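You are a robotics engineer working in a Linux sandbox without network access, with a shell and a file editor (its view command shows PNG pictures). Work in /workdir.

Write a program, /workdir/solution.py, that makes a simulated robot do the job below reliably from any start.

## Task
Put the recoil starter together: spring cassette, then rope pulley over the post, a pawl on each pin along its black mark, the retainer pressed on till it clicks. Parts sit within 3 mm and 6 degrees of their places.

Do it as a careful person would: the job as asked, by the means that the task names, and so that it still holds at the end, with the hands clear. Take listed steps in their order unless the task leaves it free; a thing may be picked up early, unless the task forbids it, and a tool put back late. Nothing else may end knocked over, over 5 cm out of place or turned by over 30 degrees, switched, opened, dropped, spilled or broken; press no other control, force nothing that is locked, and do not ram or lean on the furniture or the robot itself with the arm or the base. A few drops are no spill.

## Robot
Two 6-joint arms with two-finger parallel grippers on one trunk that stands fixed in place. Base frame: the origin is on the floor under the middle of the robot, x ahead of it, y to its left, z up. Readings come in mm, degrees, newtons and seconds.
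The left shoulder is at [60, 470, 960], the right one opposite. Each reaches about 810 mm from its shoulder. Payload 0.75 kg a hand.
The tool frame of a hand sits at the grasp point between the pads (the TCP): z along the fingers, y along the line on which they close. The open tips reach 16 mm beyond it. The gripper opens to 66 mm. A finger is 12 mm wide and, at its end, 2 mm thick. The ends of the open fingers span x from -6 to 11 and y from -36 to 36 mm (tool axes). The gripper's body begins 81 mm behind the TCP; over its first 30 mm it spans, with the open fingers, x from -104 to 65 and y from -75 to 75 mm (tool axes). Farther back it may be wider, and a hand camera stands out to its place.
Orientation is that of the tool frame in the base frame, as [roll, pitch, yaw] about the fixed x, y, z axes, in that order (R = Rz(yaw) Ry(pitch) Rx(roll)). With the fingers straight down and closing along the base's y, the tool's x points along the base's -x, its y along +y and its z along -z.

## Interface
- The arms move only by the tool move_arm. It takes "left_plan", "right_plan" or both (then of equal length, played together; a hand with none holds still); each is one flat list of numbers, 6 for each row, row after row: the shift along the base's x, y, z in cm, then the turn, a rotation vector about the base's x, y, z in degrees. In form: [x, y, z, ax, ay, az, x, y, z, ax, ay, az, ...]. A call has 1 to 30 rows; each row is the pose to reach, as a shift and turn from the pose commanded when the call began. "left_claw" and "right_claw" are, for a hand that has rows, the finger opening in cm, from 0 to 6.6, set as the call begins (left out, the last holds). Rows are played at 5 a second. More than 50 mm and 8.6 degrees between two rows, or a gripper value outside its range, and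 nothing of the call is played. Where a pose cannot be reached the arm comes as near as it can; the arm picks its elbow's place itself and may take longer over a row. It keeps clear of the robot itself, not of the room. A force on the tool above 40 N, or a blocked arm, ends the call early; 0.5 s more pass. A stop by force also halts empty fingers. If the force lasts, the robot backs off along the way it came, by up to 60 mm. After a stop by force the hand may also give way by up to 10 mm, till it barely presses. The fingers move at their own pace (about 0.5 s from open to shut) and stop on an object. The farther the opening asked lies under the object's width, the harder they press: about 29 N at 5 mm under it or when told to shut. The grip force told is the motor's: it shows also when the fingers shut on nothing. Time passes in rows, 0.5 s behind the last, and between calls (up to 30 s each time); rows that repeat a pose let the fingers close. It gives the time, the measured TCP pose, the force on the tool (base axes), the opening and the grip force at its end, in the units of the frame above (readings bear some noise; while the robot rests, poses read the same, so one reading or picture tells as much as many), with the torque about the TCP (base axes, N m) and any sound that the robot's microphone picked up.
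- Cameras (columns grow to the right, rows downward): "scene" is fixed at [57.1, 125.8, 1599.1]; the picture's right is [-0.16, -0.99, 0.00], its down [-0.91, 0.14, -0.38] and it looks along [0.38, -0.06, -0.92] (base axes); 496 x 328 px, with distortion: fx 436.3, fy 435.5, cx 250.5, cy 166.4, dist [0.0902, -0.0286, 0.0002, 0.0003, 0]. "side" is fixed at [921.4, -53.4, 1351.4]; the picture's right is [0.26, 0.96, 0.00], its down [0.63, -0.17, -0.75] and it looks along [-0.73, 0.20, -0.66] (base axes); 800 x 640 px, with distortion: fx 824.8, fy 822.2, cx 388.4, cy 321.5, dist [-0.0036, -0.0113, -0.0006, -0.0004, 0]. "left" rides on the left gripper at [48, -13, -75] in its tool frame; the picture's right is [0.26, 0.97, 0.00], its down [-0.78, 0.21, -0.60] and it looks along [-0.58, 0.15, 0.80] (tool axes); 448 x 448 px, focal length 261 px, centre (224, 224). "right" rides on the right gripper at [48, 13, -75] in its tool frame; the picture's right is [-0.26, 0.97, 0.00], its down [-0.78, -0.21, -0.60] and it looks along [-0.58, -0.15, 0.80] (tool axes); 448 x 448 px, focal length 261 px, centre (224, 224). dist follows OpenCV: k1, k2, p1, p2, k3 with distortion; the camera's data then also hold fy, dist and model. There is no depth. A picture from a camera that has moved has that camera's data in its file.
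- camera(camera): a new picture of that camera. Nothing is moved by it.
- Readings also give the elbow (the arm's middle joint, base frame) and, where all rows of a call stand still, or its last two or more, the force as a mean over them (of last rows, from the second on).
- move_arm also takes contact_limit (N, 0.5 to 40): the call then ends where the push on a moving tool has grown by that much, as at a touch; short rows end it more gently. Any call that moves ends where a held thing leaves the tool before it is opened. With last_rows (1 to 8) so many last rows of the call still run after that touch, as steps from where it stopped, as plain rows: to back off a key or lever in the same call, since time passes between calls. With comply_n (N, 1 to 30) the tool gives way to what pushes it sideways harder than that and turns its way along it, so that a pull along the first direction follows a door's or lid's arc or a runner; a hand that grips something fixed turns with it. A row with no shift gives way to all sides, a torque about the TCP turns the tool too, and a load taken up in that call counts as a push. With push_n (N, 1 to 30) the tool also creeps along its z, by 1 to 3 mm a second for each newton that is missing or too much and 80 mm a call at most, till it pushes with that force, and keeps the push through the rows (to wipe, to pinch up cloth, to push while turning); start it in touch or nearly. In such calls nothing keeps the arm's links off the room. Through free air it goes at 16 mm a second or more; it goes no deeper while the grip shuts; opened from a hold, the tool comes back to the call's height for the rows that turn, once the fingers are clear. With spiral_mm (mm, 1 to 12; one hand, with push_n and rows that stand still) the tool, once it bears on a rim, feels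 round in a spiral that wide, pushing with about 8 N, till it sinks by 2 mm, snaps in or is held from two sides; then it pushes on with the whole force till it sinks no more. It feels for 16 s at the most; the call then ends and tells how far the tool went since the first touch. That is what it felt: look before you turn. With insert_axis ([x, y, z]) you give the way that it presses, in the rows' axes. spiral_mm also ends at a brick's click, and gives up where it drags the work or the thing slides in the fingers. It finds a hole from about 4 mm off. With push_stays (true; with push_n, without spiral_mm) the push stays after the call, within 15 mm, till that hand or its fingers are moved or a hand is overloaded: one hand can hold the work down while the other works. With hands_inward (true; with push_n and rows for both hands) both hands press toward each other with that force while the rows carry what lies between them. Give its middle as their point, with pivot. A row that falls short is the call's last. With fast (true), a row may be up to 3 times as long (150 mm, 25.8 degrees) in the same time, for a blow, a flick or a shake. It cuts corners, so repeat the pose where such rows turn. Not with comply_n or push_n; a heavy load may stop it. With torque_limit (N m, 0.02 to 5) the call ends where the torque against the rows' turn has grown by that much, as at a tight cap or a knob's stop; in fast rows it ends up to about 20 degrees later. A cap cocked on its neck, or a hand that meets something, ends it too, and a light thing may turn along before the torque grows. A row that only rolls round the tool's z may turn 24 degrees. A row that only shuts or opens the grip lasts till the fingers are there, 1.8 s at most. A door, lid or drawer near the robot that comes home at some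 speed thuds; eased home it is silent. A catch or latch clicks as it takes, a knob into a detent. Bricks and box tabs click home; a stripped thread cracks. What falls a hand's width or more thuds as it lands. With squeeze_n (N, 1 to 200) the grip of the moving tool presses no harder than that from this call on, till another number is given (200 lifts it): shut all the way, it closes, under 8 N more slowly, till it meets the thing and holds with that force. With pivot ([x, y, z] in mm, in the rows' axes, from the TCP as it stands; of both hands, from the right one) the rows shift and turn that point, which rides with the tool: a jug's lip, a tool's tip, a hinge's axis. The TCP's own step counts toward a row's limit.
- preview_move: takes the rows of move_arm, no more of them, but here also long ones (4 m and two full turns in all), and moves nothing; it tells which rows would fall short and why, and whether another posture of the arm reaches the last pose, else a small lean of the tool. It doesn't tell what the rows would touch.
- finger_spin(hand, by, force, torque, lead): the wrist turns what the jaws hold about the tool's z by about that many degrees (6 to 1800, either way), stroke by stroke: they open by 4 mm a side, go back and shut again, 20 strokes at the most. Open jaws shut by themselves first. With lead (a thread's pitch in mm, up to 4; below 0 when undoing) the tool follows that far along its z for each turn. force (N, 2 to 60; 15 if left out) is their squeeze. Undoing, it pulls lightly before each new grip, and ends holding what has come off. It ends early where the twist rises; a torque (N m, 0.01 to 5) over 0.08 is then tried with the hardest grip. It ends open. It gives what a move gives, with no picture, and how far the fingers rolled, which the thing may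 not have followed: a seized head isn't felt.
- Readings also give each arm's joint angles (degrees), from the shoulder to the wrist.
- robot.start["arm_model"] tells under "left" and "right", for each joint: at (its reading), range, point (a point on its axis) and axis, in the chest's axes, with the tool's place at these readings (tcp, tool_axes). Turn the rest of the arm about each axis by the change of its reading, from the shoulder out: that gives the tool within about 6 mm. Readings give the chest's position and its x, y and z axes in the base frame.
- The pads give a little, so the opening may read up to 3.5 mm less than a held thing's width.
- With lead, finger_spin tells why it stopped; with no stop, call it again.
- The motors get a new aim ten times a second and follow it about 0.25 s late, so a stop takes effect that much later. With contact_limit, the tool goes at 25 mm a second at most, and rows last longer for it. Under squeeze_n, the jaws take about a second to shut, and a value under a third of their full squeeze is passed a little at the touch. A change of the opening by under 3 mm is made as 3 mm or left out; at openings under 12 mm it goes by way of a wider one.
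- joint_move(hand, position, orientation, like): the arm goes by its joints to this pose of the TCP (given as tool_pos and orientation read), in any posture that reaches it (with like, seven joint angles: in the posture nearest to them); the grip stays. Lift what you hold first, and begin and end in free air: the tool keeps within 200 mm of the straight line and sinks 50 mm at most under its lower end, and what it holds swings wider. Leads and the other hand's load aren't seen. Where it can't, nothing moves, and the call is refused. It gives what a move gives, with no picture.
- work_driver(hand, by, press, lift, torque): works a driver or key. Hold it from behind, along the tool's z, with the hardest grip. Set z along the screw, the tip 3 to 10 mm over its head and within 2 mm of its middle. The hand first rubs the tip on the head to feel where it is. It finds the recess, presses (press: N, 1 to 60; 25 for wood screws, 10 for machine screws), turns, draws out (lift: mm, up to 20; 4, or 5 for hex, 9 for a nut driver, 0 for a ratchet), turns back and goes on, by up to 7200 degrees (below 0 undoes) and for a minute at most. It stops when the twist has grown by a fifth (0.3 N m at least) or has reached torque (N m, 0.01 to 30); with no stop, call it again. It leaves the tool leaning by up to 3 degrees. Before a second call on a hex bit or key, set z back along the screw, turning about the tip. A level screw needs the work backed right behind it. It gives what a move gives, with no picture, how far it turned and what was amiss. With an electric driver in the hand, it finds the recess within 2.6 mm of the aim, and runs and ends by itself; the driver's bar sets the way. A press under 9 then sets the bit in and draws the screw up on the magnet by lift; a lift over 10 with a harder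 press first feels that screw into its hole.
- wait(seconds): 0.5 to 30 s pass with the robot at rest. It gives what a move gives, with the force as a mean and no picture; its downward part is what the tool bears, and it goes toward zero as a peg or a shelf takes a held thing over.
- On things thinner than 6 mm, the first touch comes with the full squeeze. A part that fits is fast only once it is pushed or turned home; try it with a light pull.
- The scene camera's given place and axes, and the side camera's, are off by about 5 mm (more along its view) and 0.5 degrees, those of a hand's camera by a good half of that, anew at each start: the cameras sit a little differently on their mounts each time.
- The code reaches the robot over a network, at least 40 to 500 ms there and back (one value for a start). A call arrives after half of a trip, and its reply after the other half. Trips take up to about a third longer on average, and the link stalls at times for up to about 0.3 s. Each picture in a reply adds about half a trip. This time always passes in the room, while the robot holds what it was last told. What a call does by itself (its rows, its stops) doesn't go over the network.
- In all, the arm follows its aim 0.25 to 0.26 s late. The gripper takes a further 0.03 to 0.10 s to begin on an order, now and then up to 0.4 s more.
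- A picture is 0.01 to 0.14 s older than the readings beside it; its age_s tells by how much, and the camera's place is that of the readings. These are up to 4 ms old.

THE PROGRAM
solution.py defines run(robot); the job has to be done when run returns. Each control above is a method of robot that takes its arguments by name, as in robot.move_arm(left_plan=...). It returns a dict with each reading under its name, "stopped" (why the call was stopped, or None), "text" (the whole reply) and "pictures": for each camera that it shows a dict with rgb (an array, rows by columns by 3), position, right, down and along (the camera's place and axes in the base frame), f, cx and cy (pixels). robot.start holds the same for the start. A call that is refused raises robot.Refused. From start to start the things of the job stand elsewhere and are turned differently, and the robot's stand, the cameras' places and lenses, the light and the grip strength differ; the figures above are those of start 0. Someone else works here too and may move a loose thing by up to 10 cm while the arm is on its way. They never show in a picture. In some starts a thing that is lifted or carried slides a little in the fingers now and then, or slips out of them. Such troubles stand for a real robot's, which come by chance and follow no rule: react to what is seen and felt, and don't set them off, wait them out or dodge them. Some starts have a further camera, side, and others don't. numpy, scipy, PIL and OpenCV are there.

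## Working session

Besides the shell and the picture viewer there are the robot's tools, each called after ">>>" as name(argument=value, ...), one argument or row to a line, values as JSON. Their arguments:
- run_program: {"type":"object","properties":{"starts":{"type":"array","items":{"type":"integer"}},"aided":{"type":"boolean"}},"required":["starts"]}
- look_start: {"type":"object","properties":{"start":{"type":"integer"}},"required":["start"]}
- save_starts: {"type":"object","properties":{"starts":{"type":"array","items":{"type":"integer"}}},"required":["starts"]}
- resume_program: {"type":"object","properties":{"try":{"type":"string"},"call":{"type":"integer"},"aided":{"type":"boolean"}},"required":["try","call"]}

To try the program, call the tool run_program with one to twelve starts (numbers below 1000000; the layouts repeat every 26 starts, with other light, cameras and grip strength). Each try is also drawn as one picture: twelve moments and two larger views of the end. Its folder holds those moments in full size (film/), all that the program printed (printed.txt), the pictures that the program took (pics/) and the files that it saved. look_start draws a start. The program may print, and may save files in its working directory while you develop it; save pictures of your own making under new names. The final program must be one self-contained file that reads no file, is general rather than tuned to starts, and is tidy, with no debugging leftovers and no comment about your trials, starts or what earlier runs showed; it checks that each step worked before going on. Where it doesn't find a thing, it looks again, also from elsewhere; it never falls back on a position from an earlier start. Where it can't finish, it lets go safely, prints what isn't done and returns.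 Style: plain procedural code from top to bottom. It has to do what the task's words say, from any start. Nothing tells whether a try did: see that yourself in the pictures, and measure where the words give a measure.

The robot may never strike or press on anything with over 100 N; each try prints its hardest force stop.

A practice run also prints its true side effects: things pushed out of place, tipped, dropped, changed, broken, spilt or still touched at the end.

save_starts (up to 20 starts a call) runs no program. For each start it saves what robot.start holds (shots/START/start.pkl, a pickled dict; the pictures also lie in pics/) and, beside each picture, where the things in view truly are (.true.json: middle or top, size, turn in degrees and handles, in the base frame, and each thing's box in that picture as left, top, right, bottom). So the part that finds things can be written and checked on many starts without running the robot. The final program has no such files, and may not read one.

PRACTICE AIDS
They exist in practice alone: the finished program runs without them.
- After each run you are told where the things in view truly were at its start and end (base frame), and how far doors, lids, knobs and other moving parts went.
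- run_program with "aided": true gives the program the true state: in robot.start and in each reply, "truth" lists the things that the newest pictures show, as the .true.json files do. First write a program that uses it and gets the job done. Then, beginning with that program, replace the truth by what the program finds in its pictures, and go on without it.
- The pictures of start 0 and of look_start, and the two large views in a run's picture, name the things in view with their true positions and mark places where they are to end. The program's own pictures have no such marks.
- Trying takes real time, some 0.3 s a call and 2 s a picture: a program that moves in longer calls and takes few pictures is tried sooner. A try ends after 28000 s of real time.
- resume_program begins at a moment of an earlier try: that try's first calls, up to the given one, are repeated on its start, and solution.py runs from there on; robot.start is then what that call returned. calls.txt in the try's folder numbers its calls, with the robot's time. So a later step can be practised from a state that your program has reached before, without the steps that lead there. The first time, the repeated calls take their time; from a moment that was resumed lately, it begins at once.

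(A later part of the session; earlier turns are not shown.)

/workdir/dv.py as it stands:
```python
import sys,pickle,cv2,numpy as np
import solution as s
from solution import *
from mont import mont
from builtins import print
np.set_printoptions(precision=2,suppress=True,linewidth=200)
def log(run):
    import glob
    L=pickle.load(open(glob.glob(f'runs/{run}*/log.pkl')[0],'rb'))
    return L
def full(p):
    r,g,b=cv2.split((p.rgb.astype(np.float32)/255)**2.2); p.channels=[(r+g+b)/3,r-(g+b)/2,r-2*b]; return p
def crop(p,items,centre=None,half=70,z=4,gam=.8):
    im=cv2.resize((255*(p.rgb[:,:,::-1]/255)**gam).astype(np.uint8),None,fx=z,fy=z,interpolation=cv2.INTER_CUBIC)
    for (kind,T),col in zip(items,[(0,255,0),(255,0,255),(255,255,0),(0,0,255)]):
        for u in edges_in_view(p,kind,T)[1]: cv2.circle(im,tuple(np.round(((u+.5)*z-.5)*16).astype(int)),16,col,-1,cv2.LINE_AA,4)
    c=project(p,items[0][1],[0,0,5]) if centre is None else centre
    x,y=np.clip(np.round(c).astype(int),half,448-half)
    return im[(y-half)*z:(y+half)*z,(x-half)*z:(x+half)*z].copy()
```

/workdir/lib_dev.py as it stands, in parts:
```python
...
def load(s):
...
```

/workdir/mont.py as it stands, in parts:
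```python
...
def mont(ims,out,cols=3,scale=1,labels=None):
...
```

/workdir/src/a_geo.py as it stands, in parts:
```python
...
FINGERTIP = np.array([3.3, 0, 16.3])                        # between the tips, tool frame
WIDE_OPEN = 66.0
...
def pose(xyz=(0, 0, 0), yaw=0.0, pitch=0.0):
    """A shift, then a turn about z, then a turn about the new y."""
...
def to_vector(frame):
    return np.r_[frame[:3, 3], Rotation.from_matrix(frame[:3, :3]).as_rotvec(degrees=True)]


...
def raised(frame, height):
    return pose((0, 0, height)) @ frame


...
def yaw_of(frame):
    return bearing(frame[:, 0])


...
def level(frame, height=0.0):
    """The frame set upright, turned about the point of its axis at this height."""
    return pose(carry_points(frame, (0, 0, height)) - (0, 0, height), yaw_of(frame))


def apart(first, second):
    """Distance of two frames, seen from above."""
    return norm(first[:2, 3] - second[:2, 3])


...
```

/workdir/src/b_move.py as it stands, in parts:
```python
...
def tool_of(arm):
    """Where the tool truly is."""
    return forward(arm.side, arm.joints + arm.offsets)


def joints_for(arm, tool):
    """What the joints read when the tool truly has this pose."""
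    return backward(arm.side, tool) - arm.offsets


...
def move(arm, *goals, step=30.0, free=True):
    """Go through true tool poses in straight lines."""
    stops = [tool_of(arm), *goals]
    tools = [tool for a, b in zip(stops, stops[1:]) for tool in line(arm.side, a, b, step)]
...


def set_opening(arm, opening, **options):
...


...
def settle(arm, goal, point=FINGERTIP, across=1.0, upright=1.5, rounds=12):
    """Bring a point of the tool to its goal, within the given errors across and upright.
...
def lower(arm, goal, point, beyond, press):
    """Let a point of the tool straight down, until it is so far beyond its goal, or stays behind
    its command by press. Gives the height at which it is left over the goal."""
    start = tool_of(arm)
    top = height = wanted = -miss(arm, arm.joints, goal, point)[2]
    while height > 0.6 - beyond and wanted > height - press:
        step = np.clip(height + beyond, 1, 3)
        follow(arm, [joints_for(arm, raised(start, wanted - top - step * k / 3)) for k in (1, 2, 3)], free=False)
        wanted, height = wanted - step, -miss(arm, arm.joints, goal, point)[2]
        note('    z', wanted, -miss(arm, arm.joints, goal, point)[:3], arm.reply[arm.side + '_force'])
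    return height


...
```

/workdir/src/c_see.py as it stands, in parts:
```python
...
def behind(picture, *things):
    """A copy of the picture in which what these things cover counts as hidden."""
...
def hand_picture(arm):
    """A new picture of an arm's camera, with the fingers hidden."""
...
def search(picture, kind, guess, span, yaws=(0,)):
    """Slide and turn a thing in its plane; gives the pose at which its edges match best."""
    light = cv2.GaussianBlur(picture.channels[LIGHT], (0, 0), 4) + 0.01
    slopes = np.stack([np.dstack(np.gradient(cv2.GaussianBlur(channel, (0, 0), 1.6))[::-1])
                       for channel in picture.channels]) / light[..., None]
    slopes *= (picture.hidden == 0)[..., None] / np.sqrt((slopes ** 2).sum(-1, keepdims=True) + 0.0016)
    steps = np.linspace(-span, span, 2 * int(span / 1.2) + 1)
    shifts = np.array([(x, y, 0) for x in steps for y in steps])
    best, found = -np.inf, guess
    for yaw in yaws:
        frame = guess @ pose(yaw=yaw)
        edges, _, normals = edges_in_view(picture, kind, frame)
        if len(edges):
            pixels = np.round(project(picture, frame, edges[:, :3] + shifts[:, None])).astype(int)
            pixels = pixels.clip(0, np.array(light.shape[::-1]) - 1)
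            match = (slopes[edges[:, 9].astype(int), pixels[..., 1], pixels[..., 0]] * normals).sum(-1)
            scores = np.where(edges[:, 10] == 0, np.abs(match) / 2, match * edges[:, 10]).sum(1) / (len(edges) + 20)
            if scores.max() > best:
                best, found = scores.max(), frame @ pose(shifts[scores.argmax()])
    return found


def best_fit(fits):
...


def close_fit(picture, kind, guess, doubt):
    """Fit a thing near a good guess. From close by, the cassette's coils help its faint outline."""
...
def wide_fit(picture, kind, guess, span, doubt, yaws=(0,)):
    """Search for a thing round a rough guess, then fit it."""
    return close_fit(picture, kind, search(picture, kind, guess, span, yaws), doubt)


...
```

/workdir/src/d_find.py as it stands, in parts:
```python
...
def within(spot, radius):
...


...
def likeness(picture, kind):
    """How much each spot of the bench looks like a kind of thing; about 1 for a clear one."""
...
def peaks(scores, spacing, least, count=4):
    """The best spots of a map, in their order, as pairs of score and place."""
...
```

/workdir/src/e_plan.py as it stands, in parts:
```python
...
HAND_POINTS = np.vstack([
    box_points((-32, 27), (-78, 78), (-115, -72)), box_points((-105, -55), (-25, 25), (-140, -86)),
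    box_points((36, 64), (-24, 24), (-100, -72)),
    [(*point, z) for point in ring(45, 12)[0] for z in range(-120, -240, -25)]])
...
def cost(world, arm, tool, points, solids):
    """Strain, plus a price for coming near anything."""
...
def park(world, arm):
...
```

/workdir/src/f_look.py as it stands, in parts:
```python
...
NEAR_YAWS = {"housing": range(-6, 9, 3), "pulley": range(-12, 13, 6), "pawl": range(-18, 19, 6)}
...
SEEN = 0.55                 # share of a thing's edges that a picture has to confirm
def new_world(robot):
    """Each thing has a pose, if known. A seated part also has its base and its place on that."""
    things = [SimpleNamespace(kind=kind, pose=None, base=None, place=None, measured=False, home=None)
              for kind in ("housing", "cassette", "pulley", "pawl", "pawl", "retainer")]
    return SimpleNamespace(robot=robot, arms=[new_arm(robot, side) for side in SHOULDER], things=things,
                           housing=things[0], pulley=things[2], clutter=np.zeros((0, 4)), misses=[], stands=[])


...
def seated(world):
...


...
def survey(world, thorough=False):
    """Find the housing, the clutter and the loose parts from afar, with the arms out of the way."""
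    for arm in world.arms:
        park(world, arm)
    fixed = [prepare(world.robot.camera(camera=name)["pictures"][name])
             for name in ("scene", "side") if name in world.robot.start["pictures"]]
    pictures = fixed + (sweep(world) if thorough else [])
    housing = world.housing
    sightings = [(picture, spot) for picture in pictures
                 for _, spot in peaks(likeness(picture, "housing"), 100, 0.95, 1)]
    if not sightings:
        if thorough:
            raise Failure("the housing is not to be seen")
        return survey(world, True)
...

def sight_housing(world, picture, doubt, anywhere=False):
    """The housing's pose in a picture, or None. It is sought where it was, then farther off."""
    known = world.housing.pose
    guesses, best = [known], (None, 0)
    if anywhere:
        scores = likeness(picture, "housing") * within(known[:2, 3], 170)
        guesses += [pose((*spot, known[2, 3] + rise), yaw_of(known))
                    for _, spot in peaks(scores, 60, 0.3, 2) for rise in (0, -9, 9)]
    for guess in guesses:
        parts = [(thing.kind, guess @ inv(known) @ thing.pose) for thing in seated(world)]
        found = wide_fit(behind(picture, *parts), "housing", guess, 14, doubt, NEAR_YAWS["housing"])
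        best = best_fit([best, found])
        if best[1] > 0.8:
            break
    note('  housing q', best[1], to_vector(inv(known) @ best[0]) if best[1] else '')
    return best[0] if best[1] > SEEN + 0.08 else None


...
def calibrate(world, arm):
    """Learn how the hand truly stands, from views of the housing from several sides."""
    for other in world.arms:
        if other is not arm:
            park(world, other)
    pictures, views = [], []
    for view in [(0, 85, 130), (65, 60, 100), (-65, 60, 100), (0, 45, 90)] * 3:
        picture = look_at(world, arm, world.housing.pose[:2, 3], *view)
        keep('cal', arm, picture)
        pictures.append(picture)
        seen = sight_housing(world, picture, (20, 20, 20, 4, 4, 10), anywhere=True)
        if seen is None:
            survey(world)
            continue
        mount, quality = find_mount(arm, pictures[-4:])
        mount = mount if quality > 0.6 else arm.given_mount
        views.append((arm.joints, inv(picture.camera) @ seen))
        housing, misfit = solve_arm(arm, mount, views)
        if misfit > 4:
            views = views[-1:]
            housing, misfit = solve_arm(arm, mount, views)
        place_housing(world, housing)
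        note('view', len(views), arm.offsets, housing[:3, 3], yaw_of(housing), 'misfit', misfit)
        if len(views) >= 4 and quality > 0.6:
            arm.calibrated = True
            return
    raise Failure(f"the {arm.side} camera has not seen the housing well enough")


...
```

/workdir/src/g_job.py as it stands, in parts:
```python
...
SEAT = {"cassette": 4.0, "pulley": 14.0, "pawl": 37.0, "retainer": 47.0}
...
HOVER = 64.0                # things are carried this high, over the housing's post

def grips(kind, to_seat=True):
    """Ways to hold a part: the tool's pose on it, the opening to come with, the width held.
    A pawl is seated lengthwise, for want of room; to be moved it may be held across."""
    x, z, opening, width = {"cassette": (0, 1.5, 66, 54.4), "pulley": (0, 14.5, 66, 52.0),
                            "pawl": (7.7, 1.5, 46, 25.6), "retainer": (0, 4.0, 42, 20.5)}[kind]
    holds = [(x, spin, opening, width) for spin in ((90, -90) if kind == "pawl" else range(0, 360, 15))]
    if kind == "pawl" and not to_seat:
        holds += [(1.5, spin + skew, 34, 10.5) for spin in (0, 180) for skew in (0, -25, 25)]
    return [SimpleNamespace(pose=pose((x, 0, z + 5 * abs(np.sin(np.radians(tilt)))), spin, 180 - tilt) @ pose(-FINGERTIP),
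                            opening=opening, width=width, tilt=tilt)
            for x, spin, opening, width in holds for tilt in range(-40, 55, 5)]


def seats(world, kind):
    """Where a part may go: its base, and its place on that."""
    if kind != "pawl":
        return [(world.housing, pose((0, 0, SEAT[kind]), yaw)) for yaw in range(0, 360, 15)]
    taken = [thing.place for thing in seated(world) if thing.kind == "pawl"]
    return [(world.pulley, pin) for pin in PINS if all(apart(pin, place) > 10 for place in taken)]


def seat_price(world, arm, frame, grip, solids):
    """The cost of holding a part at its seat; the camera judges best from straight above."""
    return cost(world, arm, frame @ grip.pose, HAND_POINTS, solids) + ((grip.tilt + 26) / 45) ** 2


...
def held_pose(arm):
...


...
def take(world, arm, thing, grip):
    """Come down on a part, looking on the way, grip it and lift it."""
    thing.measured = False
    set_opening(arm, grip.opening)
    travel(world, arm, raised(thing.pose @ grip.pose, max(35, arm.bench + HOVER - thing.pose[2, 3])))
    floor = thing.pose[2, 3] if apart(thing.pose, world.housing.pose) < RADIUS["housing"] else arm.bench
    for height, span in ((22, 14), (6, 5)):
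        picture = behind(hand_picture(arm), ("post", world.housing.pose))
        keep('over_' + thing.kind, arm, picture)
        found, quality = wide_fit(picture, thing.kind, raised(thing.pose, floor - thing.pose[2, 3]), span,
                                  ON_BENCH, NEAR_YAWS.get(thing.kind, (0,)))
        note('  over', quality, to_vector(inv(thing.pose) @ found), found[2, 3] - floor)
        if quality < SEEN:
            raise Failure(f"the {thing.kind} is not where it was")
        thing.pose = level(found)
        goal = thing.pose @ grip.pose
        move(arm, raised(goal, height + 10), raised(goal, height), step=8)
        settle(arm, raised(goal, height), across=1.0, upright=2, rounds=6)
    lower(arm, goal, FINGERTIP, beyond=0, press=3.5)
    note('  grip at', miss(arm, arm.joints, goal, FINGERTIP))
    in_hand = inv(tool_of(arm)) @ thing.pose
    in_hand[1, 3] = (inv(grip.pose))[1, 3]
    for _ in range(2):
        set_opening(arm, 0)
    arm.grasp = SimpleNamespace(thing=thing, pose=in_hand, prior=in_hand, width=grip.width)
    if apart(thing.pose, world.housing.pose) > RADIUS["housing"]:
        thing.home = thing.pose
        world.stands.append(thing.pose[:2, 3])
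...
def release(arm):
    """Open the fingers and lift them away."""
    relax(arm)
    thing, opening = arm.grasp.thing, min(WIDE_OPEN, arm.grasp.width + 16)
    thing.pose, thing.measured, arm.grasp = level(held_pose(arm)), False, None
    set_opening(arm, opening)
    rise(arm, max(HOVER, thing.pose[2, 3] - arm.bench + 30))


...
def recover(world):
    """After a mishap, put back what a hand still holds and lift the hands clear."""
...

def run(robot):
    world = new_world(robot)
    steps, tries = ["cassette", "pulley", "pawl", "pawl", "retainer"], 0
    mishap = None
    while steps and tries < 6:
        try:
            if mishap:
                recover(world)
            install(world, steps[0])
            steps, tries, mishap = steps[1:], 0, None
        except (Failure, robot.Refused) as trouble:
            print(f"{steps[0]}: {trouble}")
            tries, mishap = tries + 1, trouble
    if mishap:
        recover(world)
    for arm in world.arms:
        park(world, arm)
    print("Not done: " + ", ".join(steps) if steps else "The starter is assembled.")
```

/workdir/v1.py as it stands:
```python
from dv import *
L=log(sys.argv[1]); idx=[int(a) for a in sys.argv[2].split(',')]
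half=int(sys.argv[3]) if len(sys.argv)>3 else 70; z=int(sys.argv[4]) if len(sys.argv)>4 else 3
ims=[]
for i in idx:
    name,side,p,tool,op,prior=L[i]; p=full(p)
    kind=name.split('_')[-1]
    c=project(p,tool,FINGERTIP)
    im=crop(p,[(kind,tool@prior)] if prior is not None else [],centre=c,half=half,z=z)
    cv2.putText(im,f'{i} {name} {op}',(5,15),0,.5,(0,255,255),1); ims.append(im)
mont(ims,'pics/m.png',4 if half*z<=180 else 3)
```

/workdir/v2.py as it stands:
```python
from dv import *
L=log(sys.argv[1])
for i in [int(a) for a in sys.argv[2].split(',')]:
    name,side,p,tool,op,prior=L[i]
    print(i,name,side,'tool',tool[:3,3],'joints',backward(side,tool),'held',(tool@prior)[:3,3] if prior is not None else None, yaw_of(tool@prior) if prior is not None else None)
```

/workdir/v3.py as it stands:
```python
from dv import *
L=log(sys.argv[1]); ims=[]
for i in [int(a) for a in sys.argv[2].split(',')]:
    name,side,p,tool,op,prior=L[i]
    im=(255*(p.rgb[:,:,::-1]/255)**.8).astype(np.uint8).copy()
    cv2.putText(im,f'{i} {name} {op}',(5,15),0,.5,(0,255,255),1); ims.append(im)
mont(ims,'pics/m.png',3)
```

View /workdir/pics/m.png

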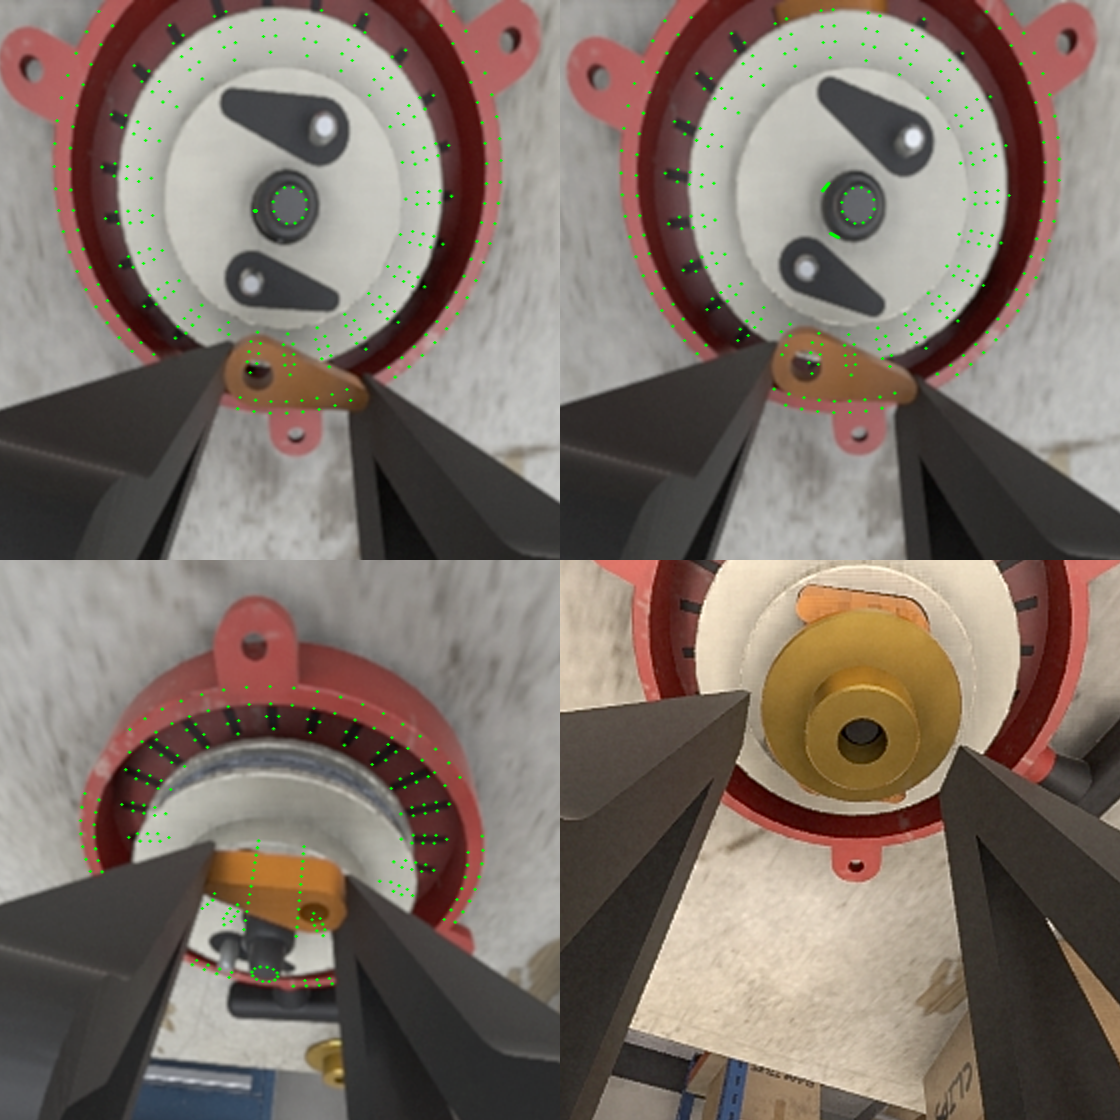

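```bash
cd /workdir && python - <<'E'
import re
def sub(f,a,b):
    s=open(f).read(); assert s.count(a)==1,(f,a,s.count(a)); open(f,'w').write(s.replace(a,b))
c='src/c_see.py'
sub(c,'''    """Slide and turn a thing in its plane; gives the pose at which its edges match best."""''','''    """Slide and turn a thing in its plane; gives the few poses at which its edges match best."""''')
sub(c,'''    best, found = -np.inf, guess
    for yaw in yaws:''','''    scores = np.full((len(yaws), len(shifts)), -1.0)
    for row, yaw in zip(scores, yaws):''')
sub(c,'''            scores = np.where(edges[:, 10] == 0, np.abs(match) / 2, match * edges[:, 10]).sum(1) / (len(edges) + 20)
            if scores.max() > best:
                best, found = scores.max(), frame @ pose(shifts[scores.argmax()])
    return found
''','''            row[:] = np.where(edges[:, 10] == 0, np.abs(match) / 2, match * edges[:, 10]).sum(1) / (len(edges) + 20)
    found = []
    while len(found) < 3 and scores.max() > -2:
        turn, shift = np.unravel_index(scores.argmax(), scores.shape)
        found.append(guess @ pose(yaw=yaws[turn]) @ pose(shifts[shift]))
        scores[np.outer(np.abs(np.array(yaws) - yaws[turn]) < 25, norm(shifts - shifts[shift], axis=1) < 3)] = -2
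    return found
''')
sub(c,'''    return close_fit(picture, kind, search(picture, kind, guess, span, yaws), doubt)
''','''    best = guess, 0.0
    for candidate in search(picture, kind, guess, span, yaws):
        if best[1] < 0.85:
            best = best_fit([best, close_fit(picture, kind, candidate, doubt)])
    return best
''')
f='src/f_look.py'
sub(f,'''def sight_housing(world, picture, doubt, anywhere=False):
    """The housing's pose in a picture, or None. It is sought where it was, then farther off."""
    known = world.housing.pose
    guesses, best = [known], (None, 0)
    if anywhere:
        scores = likeness(picture, "housing") * within(known[:2, 3], 170)
        guesses += [pose((*spot, known[2, 3] + rise), yaw_of(known))
                    for _, spot in peaks(scores, 60, 0.3, 2) for rise in (0, -9, 9)]
    for guess in guesses:
        parts = [(thing.kind, guess @ inv(known) @ thing.pose) for thing in seated(world)]
        found = wide_fit(behind(picture, *parts), "housing", guess, 14, doubt, NEAR_YAWS["housing"])
        best = best_fit([best, found])
        if best[1] > 0.8:
            break
    note('  housing q', best[1], to_vector(inv(known) @ best[0]) if best[1] else '')
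    return best[0] if best[1] > SEEN + 0.08 else None
''','''def sight_housing(world, picture, doubt):
    """The housing's pose in a picture, or None. It is sought where it was, then farther off."""
    known = world.housing.pose

    def near(guess, span):
        parts = [(thing.kind, guess @ inv(known) @ thing.pose) for thing in seated(world)]
        return wide_fit(behind(picture, *parts), "housing", guess, span, doubt, NEAR_YAWS["housing"])

    best = near(known, 14)
    if best[1] < 0.7:
        for _, spot in peaks(likeness(picture, "housing") * within(known[:2, 3], 170), 60, 0.3, 2):
            for rise in (0, -9, 9) if doubt[2] > 5 else (0,):
                best = best_fit([best, near(pose((*spot, known[2, 3] + rise), yaw_of(known)), 14)])
    if apart(best[0], known) > 2:
        best = near(best[0], 1.2)
    note('  housing q', best[1], to_vector(inv(known) @ best[0]) if best[1] else '')
    return best[0] if best[1] > SEEN else None
''')
s=open(f).read().replace(', anywhere=True)',')'); open(f,'w').write(s)
sub(f,'''             for name in ("scene", "side") if name in world.robot.start["pictures"]]''','''             for name in world.cameras]''')
sub(f,'''                           housing=things[0], pulley=things[2], clutter=np.zeros((0, 4)), misses=[], stands=[])''','''                           cameras=[name for name in ("scene", "side") if name in robot.start["pictures"]],
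                           housing=things[0], pulley=things[2], clutter=np.zeros((0, 4)), misses=[], stands=[])''')
g='src/g_job.py'
s=open(g).read()
a=s.index('def grips('); b=s.index('def seats(')
s=s[:a]+'''def grips(kind, to_seat=True):
    """Ways to hold a part: the tool's pose on it, the opening to come with, the width held.
    A pawl is held across its head; only to be moved, it may be taken askew."""
    height, opening, width = {"cassette": (1.5, 66, 54.4), "pulley": (14.5, 66, 52.0),
                              "pawl": (3.0, 34, 10.5), "retainer": (4.0, 42, 20.5)}[kind]
    spins = range(0, 360, 15) if kind != "pawl" else (0, 180) if to_seat else (0, 25, -25, 180, 155, -155)
    holds = []
    for spin, tilt in product(spins, range(-40, 55, 5)):
        corner = 5 * abs(np.sin(np.radians(tilt)))
        tips = max(height, 1 + corner) if kind == "pawl" else height + corner
        holds.append(SimpleNamespace(pose=pose((0, 0, tips), spin, 180 - tilt) @ pose(-FINGERTIP),
                                     opening=opening, width=width, tilt=tilt))
    return holds


'''+s[b:]
open(g,'w').write(s)
sub(g,'''    """The cost of holding a part at its seat; the camera judges best from straight above."""
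    return cost(world, arm, frame @ grip.pose, HAND_POINTS, solids) + ((grip.tilt + 26) / 45) ** 2
''','''    """The cost of holding a part at its seat. The camera judges best from straight above,
    and an outstretched arm is unsteady."""
    elbow = joints_for(arm, raised(frame @ grip.pose, 30))[2]
    return (cost(world, arm, frame @ grip.pose, HAND_POINTS, solids) + ((grip.tilt + 26) / 45) ** 2
            + (max(0, 58 - elbow) / 8) ** 2)
''')
sub(g,'''    for height, span in ((22, 14), (6, 5)):''','''    for height, span in ((22, 18), (0, 5)):''')
sub(g,'''        move(arm, raised(goal, height + 10), raised(goal, height), step=8)
        settle(arm, raised(goal, height), across=1.0, upright=2, rounds=6)
    lower(arm, goal, FINGERTIP, beyond=0, press=3.5)
''','''        move(arm, raised(goal, height + 14), raised(goal, height + 2), step=8)
    settle(arm, raised(goal, 2), across=1.2, upright=2, rounds=6)
    lower(arm, goal, FINGERTIP, beyond=0, press=3.5)
''')
sub(g,'''    thing, opening = arm.grasp.thing, min(WIDE_OPEN, arm.grasp.width + 16)
    thing.pose, thing.measured, arm.grasp = level(held_pose(arm)), False, None
    set_opening(arm, opening)
    rise(arm, max(HOVER, thing.pose[2, 3] - arm.bench + 30))
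''','''    thing = arm.grasp.thing
    thing.pose, thing.measured, arm.grasp = level(held_pose(arm)), False, None
    set_opening(arm, min(WIDE_OPEN, arm.opening + (4.5 if thing.kind == "pawl" else 16)))
    keep('open_' + thing.kind, arm, hand_picture(arm))
    rise(arm, max(HOVER, thing.pose[2, 3] - arm.bench + 30))
    set_opening(arm, WIDE_OPEN)
''')
sub('src/b_move.py',"arm.reply[arm.side + '_force'])","arm.reply[arm.side + '_force'], arm.opening)")
open('src/z_dev.py','w').write('''

import pickle, time, traceback, os
np.set_printoptions(precision=2, suppress=True, linewidth=200)
LOG, NOTES, T0 = [], [], time.time()
def note(*a):
    NOTES.append(' '.join(str(np.round(x, 2) if isinstance(x, (float, np.floating, np.ndarray)) else x) for x in a))
def keep(name, arm, picture):
    LOG.append((name, arm.side, SimpleNamespace(**{k: v for k, v in vars(picture).items() if k != 'channels'}), tool_of(arm), arm.opening, arm.grasp and arm.grasp.prior, snap(WORLD[0])))
    note(f'  [{len(LOG) - 1} {name} t={arm.reply["time"]}]')
def snap(world):
    robot = world.robot
    world.robot = None
    for arm in world.arms: arm.robot = None; arm.reply = {k: v for k, v in arm.reply.items() if k != 'pictures'}
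    data = pickle.dumps(world)
    world.robot = robot
    for arm in world.arms: arm.robot = robot
    return data
class Counted:
    def __init__(self, robot): self._r, self.n = robot, 0
    def __getattr__(self, name):
        value = getattr(self._r, name)
        if name in ('start', 'Refused'): return value
        def call(**k):
            self.n += 1
            reply = value(**k)
            heard = [l for l in reply['text'].split('\\n') if l.startswith(('heard', 'stopped'))]
            if heard: note('   HEARD', self.n, reply.get('time'), heard)
            return reply
        return call
_run, _print, _new_world, _install, WORLD = run, print, new_world, install, []
def print(*a):
    note('PRINT', *a); _print(str(a[0])[:110])
def new_world(robot):
    if robot.start['time'] > 1:
        path = open('/workdir/resume.txt').read().strip()
        world = pickle.load(open('/workdir/runs/' + path, 'rb')); world.robot = robot
        robot.n = int(path.split('_')[-1][:-4])
        for arm in world.arms: arm.robot = robot
    else:
        world = _new_world(robot)
    WORLD.append(world)
    return world
def install(world, kind):
    open(f'w_{kind}_{world.robot.n}.pkl', 'wb').write(snap(world))
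    note('INSTALL', kind, 'call', world.robot.n)
    _install(world, kind)
def run(robot):
    try:
        _run(Counted(robot))
    except Exception:
        note(traceback.format_exc()); raise
    finally:
        note('real', time.time() - T0, 'cpu', time.process_time())
        pickle.dump(LOG, open('log.pkl', 'wb')); open('notes.txt', 'w').write('\\n'.join(NOTES) + '\\n')
''')
s=open(g).read()
a=s.index('def run(robot):')
s=s[:a]+'''def to_do(world):
    return [thing.kind for thing in sorted(world.things[1:], key=lambda thing: SEAT[thing.kind]) if thing.base is None]


def run(robot):
    world = new_world(robot)
    tries, mishap = 0, None
    while to_do(world) and tries < 3:
        try:
            if mishap:
                recover(world)
            install(world, to_do(world)[0])
            tries, mishap = 0, None
        except (Failure, robot.Refused) as trouble:
            print(f"{to_do(world)[0]}: {trouble}")
            tries, mishap = tries + 1, trouble
    if mishap:
        recover(world)
    for arm in world.arms:
        park(world, arm)
    print("Not done: " + ", ".join(to_do(world)) if to_do(world) else "The starter is assembled.")
'''
open(g,'w').write(s)
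E
sed -i 's/name,side,p,tool,op,prior=L\[i\]/name,side,p,tool,op,prior=L[i][:6]/' v1.py v2.py v3.py; src/build.sh
cat > v6.py <<'E'
from dv import *
L=log('015_start9'); 
name,side,p,tool,op,prior=L[57]; p=full(p)
h,q=wide_fit(behind(p,('pulley',pose((481,137,713)))),'housing',pose((481,137,699),-46),14,(8,8,1,.5,.5,5),range(-6,9,3)); print(h[:3,3],q)
t=level(h,46)@pose((0,0,47))
for c in search(p,'retainer',t,4): print(to_vector(inv(t)@c), close_fit(p,'retainer',c,(3,3,2,1.5,1.5,8))[1])
f,q=wide_fit(p,'retainer',t,4,(3,3,2,1.5,1.5,8)); print(to_vector(inv(t)@f),q)
mont([crop(p,[('retainer',f)],half=70,z=6)],'pics/m.png',1)
E
python v6.py
```

```text
1476 ../solution.py
[481.1 132.9 698.3] 0.8322981366459627
[1.33 0.   0.   0.   0.   0.  ] 0.7559055118110236
[-2.67 -2.67  0.    0.    0.    0.  ] 0.4661016949152542
[-4.    1.33  0.    0.    0.    0.  ] 0.44166666666666665
[-0.25 -0.23  0.94 -0.06 -0.33 -0.  ] 0.7559055118110236
```

View /workdir/pics/m.png

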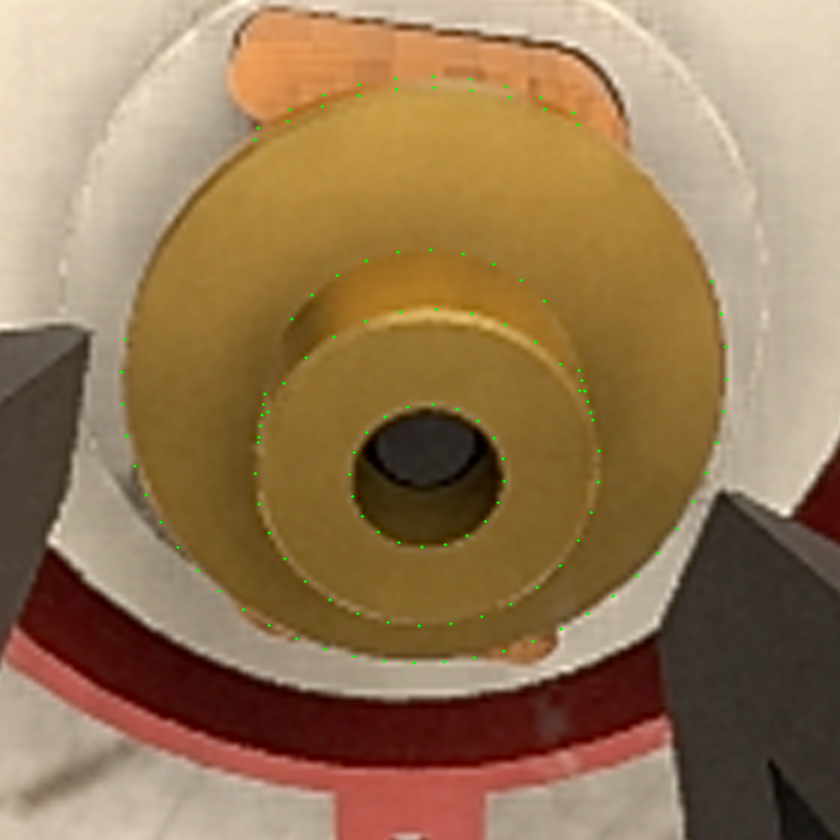

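>>> run_program(
  starts=[3,1],
)

```text
start 3: the program ran to its end; ended at 900 s after 497 calls; force stops 0; side effects: none; picture: runs/018_start3/film.png
truly, at the start (base frame, mm): starter housing middle [398.0, -92.0, 729.0], turned -175.0 degrees; spring cassette middle [462.0, 54.0, 707.0], turned -126.0 degrees; rope pulley middle [258.0, 35.0, 718.0], turned -117.0 degrees; starter pawl middle [407.0, 137.0, 706.0], turned 22.0 degrees; starter pawl middle [377.0, 78.0, 706.0], turned -24.0 degrees; retainer middle [434.0, -233.0, 709.0], turned 90.0 degrees; fuel bottle cap middle [600.0, 150.0, 886.0], turned -90.0 degrees; fuel bottle middle [600.0, 150.0, 797.0], turned -90.0 degrees; hose clips carton middle [565.0, -155.0, 737.0], turned -76.0 degrees; funnel middle [620.0, 10.0, 752.0], turned -90.0 degrees
truly, at the end (base frame, mm): starter housing middle [404.0, -86.0, 729.0], turned -174.0 degrees; spring cassette middle [403.0, -77.0, 711.0], turned -128.0 degrees; rope pulley middle [402.0, -76.0, 732.0], turned -19.0 degrees; starter pawl middle [381.0, -77.0, 743.0], turned 147.0 degrees; starter pawl middle [418.0, -73.0, 743.0], turned -8.0 degrees; retainer middle [435.0, -230.0, 709.0], turned 96.0 degrees
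truly, parts that move: parts scale tare button slides from 0 (shut) to 2 (open) mm: -0 at the start, -0 to -0 on the way, -0 at the end
pulley: the housing is not where it was
retainer: the fingers have missed the retainer
retainer: the fingers have missed the retainer
retainer: the fingers have missed the retainer
Not done: retainer

start 1: the program ran to its end; ended at 406 s after 315 calls; force stops 1, the hardest at 40 N; side effects: none; picture: runs/018_start1/film.png
truly, at the start (base frame, mm): starter housing middle [491.0, -20.0, 729.0], turned -82.0 degrees; spring cassette middle [531.0, 141.0, 707.0], turned 132.0 degrees; rope pulley middle [427.0, 139.0, 718.0], turned 180.0 degrees; starter pawl middle [506.0, -179.0, 706.0], turned 163.0 degrees; starter pawl middle [326.0, -109.0, 706.0], turned -139.0 degrees; retainer middle [427.0, -149.0, 709.0], turned 8.0 degrees; fuel bottle cap middle [700.0, 150.0, 886.0], turned -90.0 degrees; fuel bottle middle [700.0, 150.0, 797.0], turned -90.0 degrees; hose clips carton middle [665.0, -155.0, 737.0], turned -76.0 degrees; funnel middle [720.0, 10.0, 752.0], turned -90.0 degrees
truly, at the end (base frame, mm): starter housing middle [484.0, -30.0, 729.0], turned -75.0 degrees; spring cassette middle [473.0, -33.0, 711.0], turned 93.0 degrees; rope pulley middle [473.0, -32.0, 732.0], turned -11.0 degrees; starter pawl middle [456.0, -37.0, 743.0], turned 176.0 degrees; starter pawl middle [326.0, -109.0, 706.0], turned -139.0 degrees; retainer middle [427.0, -149.0, 709.0], turned 8.0 degrees
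truly, parts that move: parts scale tare button slides from 0 (shut) to 2 (open) mm: -0 at the start, -0 to -0 on the way, -0 at the end
pawl: the pawl does not lie at its place
pawl: the pawl does not lie at its place
pawl: the right arm was stopped: stopped in row 1 (right hand): the force on the tool passed its limit at 40 N
Not done: pawl, pawl, retainer
```

```bash
cd /workdir && grep -vE '^(mount| survey| clutter|view)' runs/018_start3/notes.txt | cut -c1-160 | awk '/INSTALL pawl/{f=1} f' | head -210
```

```text
INSTALL pawl call 202
  [32 see_pawl t=432.0]
  sight pawl [370.  76.] 1.0 [370.91  67.65 696.32] 66.65
PLAN pawl 1.97 right tilt 15 w 10.5 seat [-17.   0.] [59.34 64.79 50.33 -0.84 51.18 -6.24]
  [33 over_pawl t=454.9]
  over 1.0 [9.24 5.32 2.4  0.05 0.48 0.49] -1.37
  [34 over_pawl t=458.4]
  over 1.0 [ 0.3  -0.15  0.28  0.13  0.51 -0.31] -1.1
    z 0.0 [0.34 1.54 0.49] [-6.6, -11.5, 4.7] 34.0
  grip at [-0.34 -1.54 -0.49 -0.57 -0.14 -0.02]
  width 10.9
  [35 held_pawl t=469.1]
  held 0.92 [-0.1   0.09  0.25  0.23  0.31  1.01] loose 0.92 [-0.36  0.21  0.51  0.79  0.58  0.98]
  [36 aim_pawl t=472.9]
  held 1.0 [-0.05  0.05  0.13  0.12  0.2   1.16] loose 1.0 [-0.12  0.15  0.21  0.7   0.31  1.14]
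  housing q 0.88 [-0.8  -1.72  0.69 -0.12  0.11 -0.04]
  pulley q 0.92 [-0.2   0.46 -0.06  0.    0.    0.  ]
  [37 aim_pawl t=487.9]
  held 0.93 [ 0.   -0.    0.08 -0.01  0.17  1.28] loose 0.93 [-0.15  0.03  0.24  0.09  0.32  1.28]
  housing q 0.87 [ 0.47  1.63  0.11 -0.01  0.04  0.  ]
  pulley q 0.84 [0.02 0.05 0.03 0.   0.   0.01]
  lined [-0.45 -1.33 -0.99  0.65 -0.19 -0.06]
  [38 aim_pawl t=496.3]
  held 0.93 [ 0.02 -0.    0.07 -0.01  0.06  1.3 ] loose 0.93 [ 0.15 -0.05 -0.06 -0.12 -0.04  1.38]
  housing q 0.93 [-0.12  0.24 -0.41  0.09  0.01 -0.04]
  pulley q 0.85 [-0.05  0.02 -0.07  0.    0.    0.03]
  lined [ 0.05 -0.03  0.64  0.31  0.19  0.07]
    z 8.86 [-0.04  0.97 11.39] [-1.6, -0.7, 3.0] 10.9
    z 5.86 [1.   0.42 9.17] [-2.7, -3.6, 3.8] 10.9
    z 2.86 [2.31 1.57 8.7 ] [-2.4, -3.2, 5.7] 10.9
    z -0.14 [3.09 2.36 8.59] [-3.6, -4.6, 8.6] 10.9
  LOWERED pawl 8.59
  [39 aim_pawl t=504.0]
  held 0.97 [0.02 0.01 0.06 0.03 0.18 1.27] loose 0.97 [-0.09  0.03  0.17  0.08  0.3   1.29]
  housing q 0.82 [-0.36 -0.38  0.36 -0.08  0.01 -0.01]
  pulley q 0.84 [ 0.1  -0.07  0.05  0.    0.    0.1 ]
  [40 aim_pawl t=508.2]
  held 0.61 [-0.17 -0.    0.15 -0.03  0.2   0.01] loose 0.91 [-0.01 -0.03  0.02  0.01  0.23  9.03]
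  housing q 0.9 [ 0.16  0.24 -0.13  0.01  0.03  0.03]
  pulley q 0.85 [-0.05  0.01 -0.06  0.    0.    0.02]
  lined [-0.31  0.1  -0.85 -0.16  0.47 -7.62]
  [41 aim_pawl t=526.3]
  held 0.93 [-0.06  0.02  0.07 -0.04 -0.    0.04] loose 0.91 [-0.12  0.02  0.14 -0.19  0.04  0.06]
  housing q 0.9 [-0.01 -0.18  0.17  0.07  0.08 -0.02]
  pulley q 0.85 [ 0.03 -0.   -0.04  0.    0.    0.02]
  lined [ 1.79  0.71  0.93  0.25 -0.7  -0.33]
  [42 aim_pawl t=533.4]
  held 0.93 [-0.14  0.07  0.15  0.04  0.02  0.07] loose 0.93 [-0.3   0.15  0.32  0.27  0.15  0.04]
  housing q 0.9 [-0.53  0.26 -0.12  0.06  0.13  0.03]
  pulley q 0.84 [ 0.03 -0.    0.09  0.    0.   -0.07]
  lined [ 0.52 -0.34  0.26  0.34  0.12  0.19]
  [43 aim_pawl t=537.4]
  held 0.93 [-0.09  0.05  0.1   0.02  0.05  0.07] loose 0.93 [-0.2   0.09  0.21  0.07  0.12  0.08]
  housing q 0.87 [ 0.3  -0.29  0.01 -0.03  0.03 -0.05]
  pulley q 0.87 [0.01 0.04 0.01 0.   0.   0.01]
  lined [-0.82  0.11  0.19 -0.23 -0.15 -0.01]
    z 9.31 [ 0.25 -0.76  8.71] [-3.9, -4.6, 2.1] 10.5
    z 6.31 [ 0.7  -0.29  5.81] [-4.8, -4.9, 3.0] 10.5
    z 3.31 [0.98 0.02 3.23] [-3.2, -3.8, 3.2] 10.5
    z 0.31 [1.01 0.2  1.43] [-2.2, -2.4, 2.4] 10.5
    z -2.69 [ 0.76 -1.07 -0.68] [-1.6, -1.6, 3.9] 10.5
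    z -5.69 [ 1.83  0.09 -0.66] [-6.9, -7.3, 8.6] 10.5
    z -8.69 [ 2.73  1.11 -0.55] [-5.6, -8.5, 11.1] 10.5
  LOWERED pawl -0.55
  [44 aim_pawl t=549.1]
  held 0.8 [ 0.1   0.01 -0.06  0.11 -0.19  0.28] loose 0.84 [-0.06  0.23  0.41  0.71 -1.78  1.41]
  housing q 0.89 [-0.73 -0.84  0.22  0.01  0.08 -0.05]
  pulley q 0.84 [-0.66 -0.92  0.06  0.    0.    0.15]
  yaw error -0.24
  [45 open_pawl t=552.3]
  [46 after_pawl t=556.6]
  housing q 0.89 [ 0.55 -2.26 -0.35  0.04  0.04  0.11]
  pulley q 0.84 [-0.2   0.41 -0.07  0.    0.    1.16]
  CHECK pawl 0.91 [-0.49 -0.49 -0.03 -0.09  0.8  -0.56]
INSTALL pawl call 294
  [47 see_pawl t=576.3]
  sight pawl [402. 134.] 1.0 [407.43 126.15 696.65] 112.75
 direct inf relay 0.65 easiest 0.29
PLAN pawl 0.65 left tilt 0 w 10.5 relay [320.  20.] [-44.99  48.84  82.25   1.63  48.36  51.3 ]
  [48 over_pawl t=582.8]
  over 1.0 [ 1.    1.48 -0.35 -0.02 -0.   -0.5 ] 0.23
  [49 over_pawl t=586.1]
  over 0.91 [ 0.42 -0.21  0.38 -0.04  0.04 -0.79] 0.61
    z 0.0 [ 0.69  0.26 -0.29] [-7.9, 7.2, 5.6] 34.0
  grip at [-0.69 -0.26  0.29  0.12 -0.19  0.16]
  width 10.9
  [50 held_pawl t=598.4]
  held 0.6 [ 0.23 -0.85  0.07  0.09  0.05  2.34] loose 0.91 [ 1.7  -1.07  2.2   0.28 -0.82 -8.46]
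    z 4.89 [ 8.92 -6.08  4.85] [-4.7, 8.8, 3.5] 10.9
    z 1.89 [ 9.09 -6.35  2.06] [-4.8, 10.0, 3.7] 10.9
    z -1.11 [ 9.84 -7.66  1.15] [-5.7, 9.6, 6.8] 10.9
    z -4.11 [10.52 -8.6   1.23] [-4.4, 10.5, 9.0] 10.9
  [51 open_pawl t=616.2]
  [52 see_pawl t=626.5]
  sight pawl [328.   6.] 1.0 [334.     3.09 695.67] -165.32
PLAN pawl 3.31 right tilt 0 w 10.5 seat [17.  0.] [59.68 59.35 60.48 -3.29 61.32 47.39]
  [53 over_pawl t=650.1]
  over 1.0 [-2.99 -8.73  3.67  0.   -0.05  0.93] -0.75
  [54 over_pawl t=653.7]
  over 1.0 [-0.23  0.02 -0.31  0.01 -0.12 -0.64] -1.06
    z 0.0 [0.54 3.21 1.43] [-6.6, -11.4, 3.2] 33.7
    z -1.43 [ 1.06  1.45 -0.82] [1.2, 2.0, 5.7] 33.7
  grip at [-1.06 -1.45  0.82 -0.31  0.19 -0.09]
  width 10.9
  [55 held_pawl t=669.9]
  held 0.84 [-0.2  -0.05  0.52 -0.13 -0.02 -0.79] loose 0.84 [-0.11 -0.06  0.72 -0.02 -0.03 -0.78]
  [56 aim_pawl t=673.6]
  held 0.57 [-0.94 -0.    0.09 -0.06 -0.21  1.18] loose 0.94 [ -0.4    0.07  -0.15   1.4   -5.64 -10.58]
  housing q 0.93 [ 0.48 -0.08 -0.37 -0.05  0.07  0.13]
  pulley q 0.84 [ 0.25 -0.14  0.16  0.    0.    0.17]
  by pawl 0.94 0.3
  [57 aim_pawl t=694.8]
  held 0.94 [-0.93  0.01  0.79 -0.07  0.29  0.16] loose 1.0 [-0.43 -0.19  1.46 -1.34 -0.31  0.24]
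  housing q 0.92 [-0.68  0.44  0.31 -0.    0.09 -0.07]
  pulley q 0.78 [-0.15  0.14 -0.03  0.    0.   -0.45]
  by pawl 0.94 0.98
  lined [-0.91 -0.52 -0.69  0.43  0.23  0.32]
  [58 aim_pawl t=709.0]
  held 0.88 [-0.98 -0.    0.72 -0.06  0.18 -0.15] loose 1.0 [-0.44 -0.2   1.47 -1.29 -0.24  0.39]
  housing q 0.95 [ 0.14  0.01  0.01 -0.01  0.06 -0.03]
  pulley q 0.72 [ 0.01 -0.01 -0.05  0.    0.   -0.97]
  by pawl 0.85 0.89
  lined [ 0.35 -0.39 -1.35 -0.48 -1.63 -0.37]
    z 10.85 [ 0.14 -1.12 11.09] [-1.2, -1.6, 3.0] 10.5
    z 7.85 [1.   1.43 9.06] [-0.6, 0.3, 2.2] 10.5
    z 4.85 [-0.03  0.62  5.83] [-6.0, -6.4, 4.1] 10.5
    z 1.85 [-0.27  0.72  4.73] [0.3, 1.7, 3.4] 10.5
    z -1.15 [-0.51  0.63  4.14] [-7.3, -5.9, 7.8] 10.5
    z -4.15 [1.1  2.43 3.96] [-2.7, -1.2, 9.9] 10.5
  LOWERED pawl 3.96
  [59 aim_pawl t=720.0]
  held 0.91 [ 0.01  0.02 -0.03  0.06 -0.12 -0.15] loose 0.94 [ 0.02  0.07 -0.04  0.38 -0.16 -0.15]
  housing q 0.92 [-2.63 -0.65 -0.17  0.04  0.17 -0.46]
  pulley q 0.83 [1.07 0.32 0.04 0.   0.   6.54]
  by pawl 0.83 0.76
  [60 aim_pawl t=737.6]
  held 0.94 [ 0.02  0.02  0.04  0.15 -0.01 -0.04] loose 0.94 [ 0.03  0.13  0.04  0.85 -0.09 -0.27]
  housing q 0.93 [0.1  0.5  0.3  0.01 0.11 0.09]
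  pulley q 0.76 [ 0.03 -0.03 -0.04  0.    0.   -0.71]
  by pawl 0.9 0.72
  lined [-0.19 -0.92 -0.6   0.2  -0.77  0.07]
  [61 aim_pawl t=745.9]
  held 0.97 [-0.    0.05 -0.02  0.24 -0.1  -0.21] loose 1.0 [ 0.07  0.26 -0.02  1.61 -0.56 -0.67]
  housing q 0.92 [-0.3  -0.39 -0.07 -0.05  0.12 -0.02]
  pulley q 0.71 [-0.03  0.05 -0.09  0.    0.   -0.88]
  by pawl 0.85 1.06
  lined [-0.09  0.11 -1.26  0.23 -0.23  0.16]
    z 10.76 [ 0.77  0.31 13.26] [0.5, 0.4, 3.3] 10.5
    z 7.76 [ 0.07 -0.44  8.75] [-2.2, -3.9, 2.9] 10.5
    z 4.76 [1.1  0.39 7.06] [-2.7, -5.2, 3.1] 10.5
    z 1.76 [0.14 0.45 4.56] [-6.0, -6.6, 3.5] 10.5
    z -1.24 [0.86 1.81 4.07] [1.9, 0.5, 7.8] 10.5
    z -4.24 [0.89 1.92 4.08] [-2.9, -2.5, 10.3] 10.5
  LOWERED pawl 4.08
  [62 aim_pawl t=756.8]
  held 0.88 [-0.03 -0.03  0.03 -0.09  0.08  0.08] loose 0.97 [-0.05 -0.17  0.1  -0.92  0.54  0.37]
  housing q 0.93 [-0.2  -0.56 -0.34 -0.08  0.04 -0.2 ]
  pulley q 0.77 [ 0.26 -0.79  0.07  0.    0.   -2.72]
  by pawl 0.84 0.63
  [63 aim_pawl t=772.2]
  held 0.97 [-0.    0.03 -0.04  0.21 -0.13 -0.2 ] loose 1.0 [-0.    0.18 -0.05  1.11 -0.2  -0.47]
  housing q 0.95 [-0.18 -0.12  0.3  -0.03  0.11 -0.05]
  pulley q 0.75 [ 0.   -0.02  0.05  0.    0.   -0.42]
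  by pawl 0.84 0.38
  lined [ 0.19 -0.01 -1.11  0.43  0.51  0.27]
    z 10.61 [-0.96 -2.52 10.07] [-3.9, -5.1, 2.6] 10.5
    z 7.61 [-0.43 -2.14  8.26] [-5.9, -7.8, 3.1] 10.5
    z 4.61 [ 0.36 -1.29  7.18] [-1.6, -1.8, 4.2] 10.5
    z 1.61 [-0.2  -1.32  4.18] [-1.3, -1.1, 3.4] 10.5
    z -1.39 [-0.68 -0.39  2.3 ] [-1.9, -4.2, 5.3] 10.5
    z -4.39 [-0.06  0.44  2.21] [-7.7, -7.7, 8.6] 10.5
  LOWERED pawl 2.21
  [64 aim_pawl t=782.7]
  held 0.85 [ 0.03  0.01  0.04 -0.1   0.08  0.11] loose 0.85 [ 0.01 -0.02  0.02 -0.33  0.17  0.14]
  housing q 0.93 [-0.8  -0.29  0.17 -0.04  0.16  0.14]
  pulley q 0.71 [0.08 0.48 0.16 0.   0.   3.45]
  by pawl 0.77 0.69
  yaw error 4.22
  [65 aim_pawl t=786.6]
  held 0.88 [-0.03  0.06  0.    0.17  0.11 -0.07] loose 0.85 [-0.08  0.1  -0.04  0.54  0.31 -0.12]
  housing q 0.92 [-0.06 -0.05  0.04 -0.05 -0.01  0.33]
  pulley q 0.7 [-0.05  0.08 -0.    0.    0.    1.37]
  by pawl 0.76 0.69
  yaw error 3.36
  [66 aim_pawl t=790.1]
  held 0.88 [ 0.05  0.01  0.05  0.04 -0.03 -0.08] loose 0.88 [ 0.05  0.03  0.05  0.21 -0.03 -0.07]
  housing q 0.92 [-0.32 -0.52 -0.22 -0.14  0.02 -0.15]
  pulley q 0.72 [-0.17  0.08 -0.2   0.    0.    4.21]
  by pawl 0.81 0.46
  yaw error 4.54
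  [67 aim_pawl t=794.5]
  held 0.85 [-0.02  0.02 -0.01  0.09  0.06  0.26] loose 0.88 [-0.01  0.15 -0.05  0.97 -0.31 -0.13]
  housing q 0.9 [-0.21  0.53  0.02  0.07 -0.03 -0.2 ]
  pulley q 0.72 [ 0.09 -0.22  0.07  0.    0.    4.57]
  by pawl 0.84 0.71
  yaw error 5.03
  [68 open_pawl t=801.6]
  [69 after_pawl t=806.1]
  housing q 0.93 [-0.25 -1.48 -0.3  -0.07  0.03  1.1 ]
  pulley q 0.81 [-0.12  0.01 -0.31  0.    0.    0.  ]
  by pawl 0.94 13.25
  CHECK pawl 0.94 [ 0.27 -0.62  0.91 -0.25 -0.27 -0.81]
INSTALL retainer call 450
  [70 see_retainer t=810.8]
  sight retainer [ 430. -226.] 0.81 [ 434.1  -224.15  699.95] 0.0
PLAN retainer 0.65 right tilt 0 w 20.5 seat [0. 0.] [ 33.5   42.84  94.69  -3.29  43.62 -24.11]
  [71 over_retainer t=816.4]
  over 0.82 [ 0.12  0.38 -0.34 -0.5   0.43  0.  ] -0.49
  [72 over_retainer t=819.7]
  over 0.73 [-0.74 -1.17  0.34  0.08  0.48 -0.  ] -0.15
```

```bash
cd /workdir && python v1.py 018_start3 38,44,45,46,57,59,64,67,68,69,72,73 75 2 && sed -i "s|4 if half\*z<=180 else 3|4 if half*z<=180 else 3|" v1.py; grep -vE '^(mount| survey| clutter|view)' runs/018_start3/notes.txt | cut -c1-160 | awk '/\[72 /{f=1} f' | head -20
```

```text
  [72 over_retainer t=819.7]
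  over 0.73 [-0.74 -1.17  0.34  0.08  0.48 -0.  ] -0.15
    z 0.0 [-0.38  0.07  0.65] [-3.1, -3.0, 2.8] 42.2
    z -1.0 [-1.62 -1.12 -1.07] [2.1, 2.0, 4.1] 42.2
  grip at [ 1.62  1.12  1.07  0.02 -0.15 -0.19]
  width 39.1
PRINT retainer: the fingers have missed the retainer
INSTALL retainer call 464
  [73 see_retainer t=838.9]
  sight retainer [ 430. -226.] 0.79 [ 433.76 -223.35  699.78] 0.0
PLAN retainer 0.72 right tilt 0 w 20.5 seat [0. 0.] [ 33.61  42.88  94.65  -3.29  43.62 -24.  ]
  [74 over_retainer t=844.5]
  over 0.86 [-0.42 -0.03 -0.16 -0.46  0.45  0.  ] -0.47
  [75 over_retainer t=847.9]
  over 0.77 [ 0.39 -0.12  0.4  -0.15  0.29  0.  ] -0.07
    z 0.0 [-0.15 -0.54  1.38] [-5.0, -3.6, 3.3] 42.2
    z -1.38 [-0.35 -0.37 -0.52] [-0.8, -1.0, 2.8] 42.2
  grip at [ 0.35  0.37  0.52 -0.35  0.19  0.02]
  width 39.1
PRINT retainer: the fingers have missed the retainer
```

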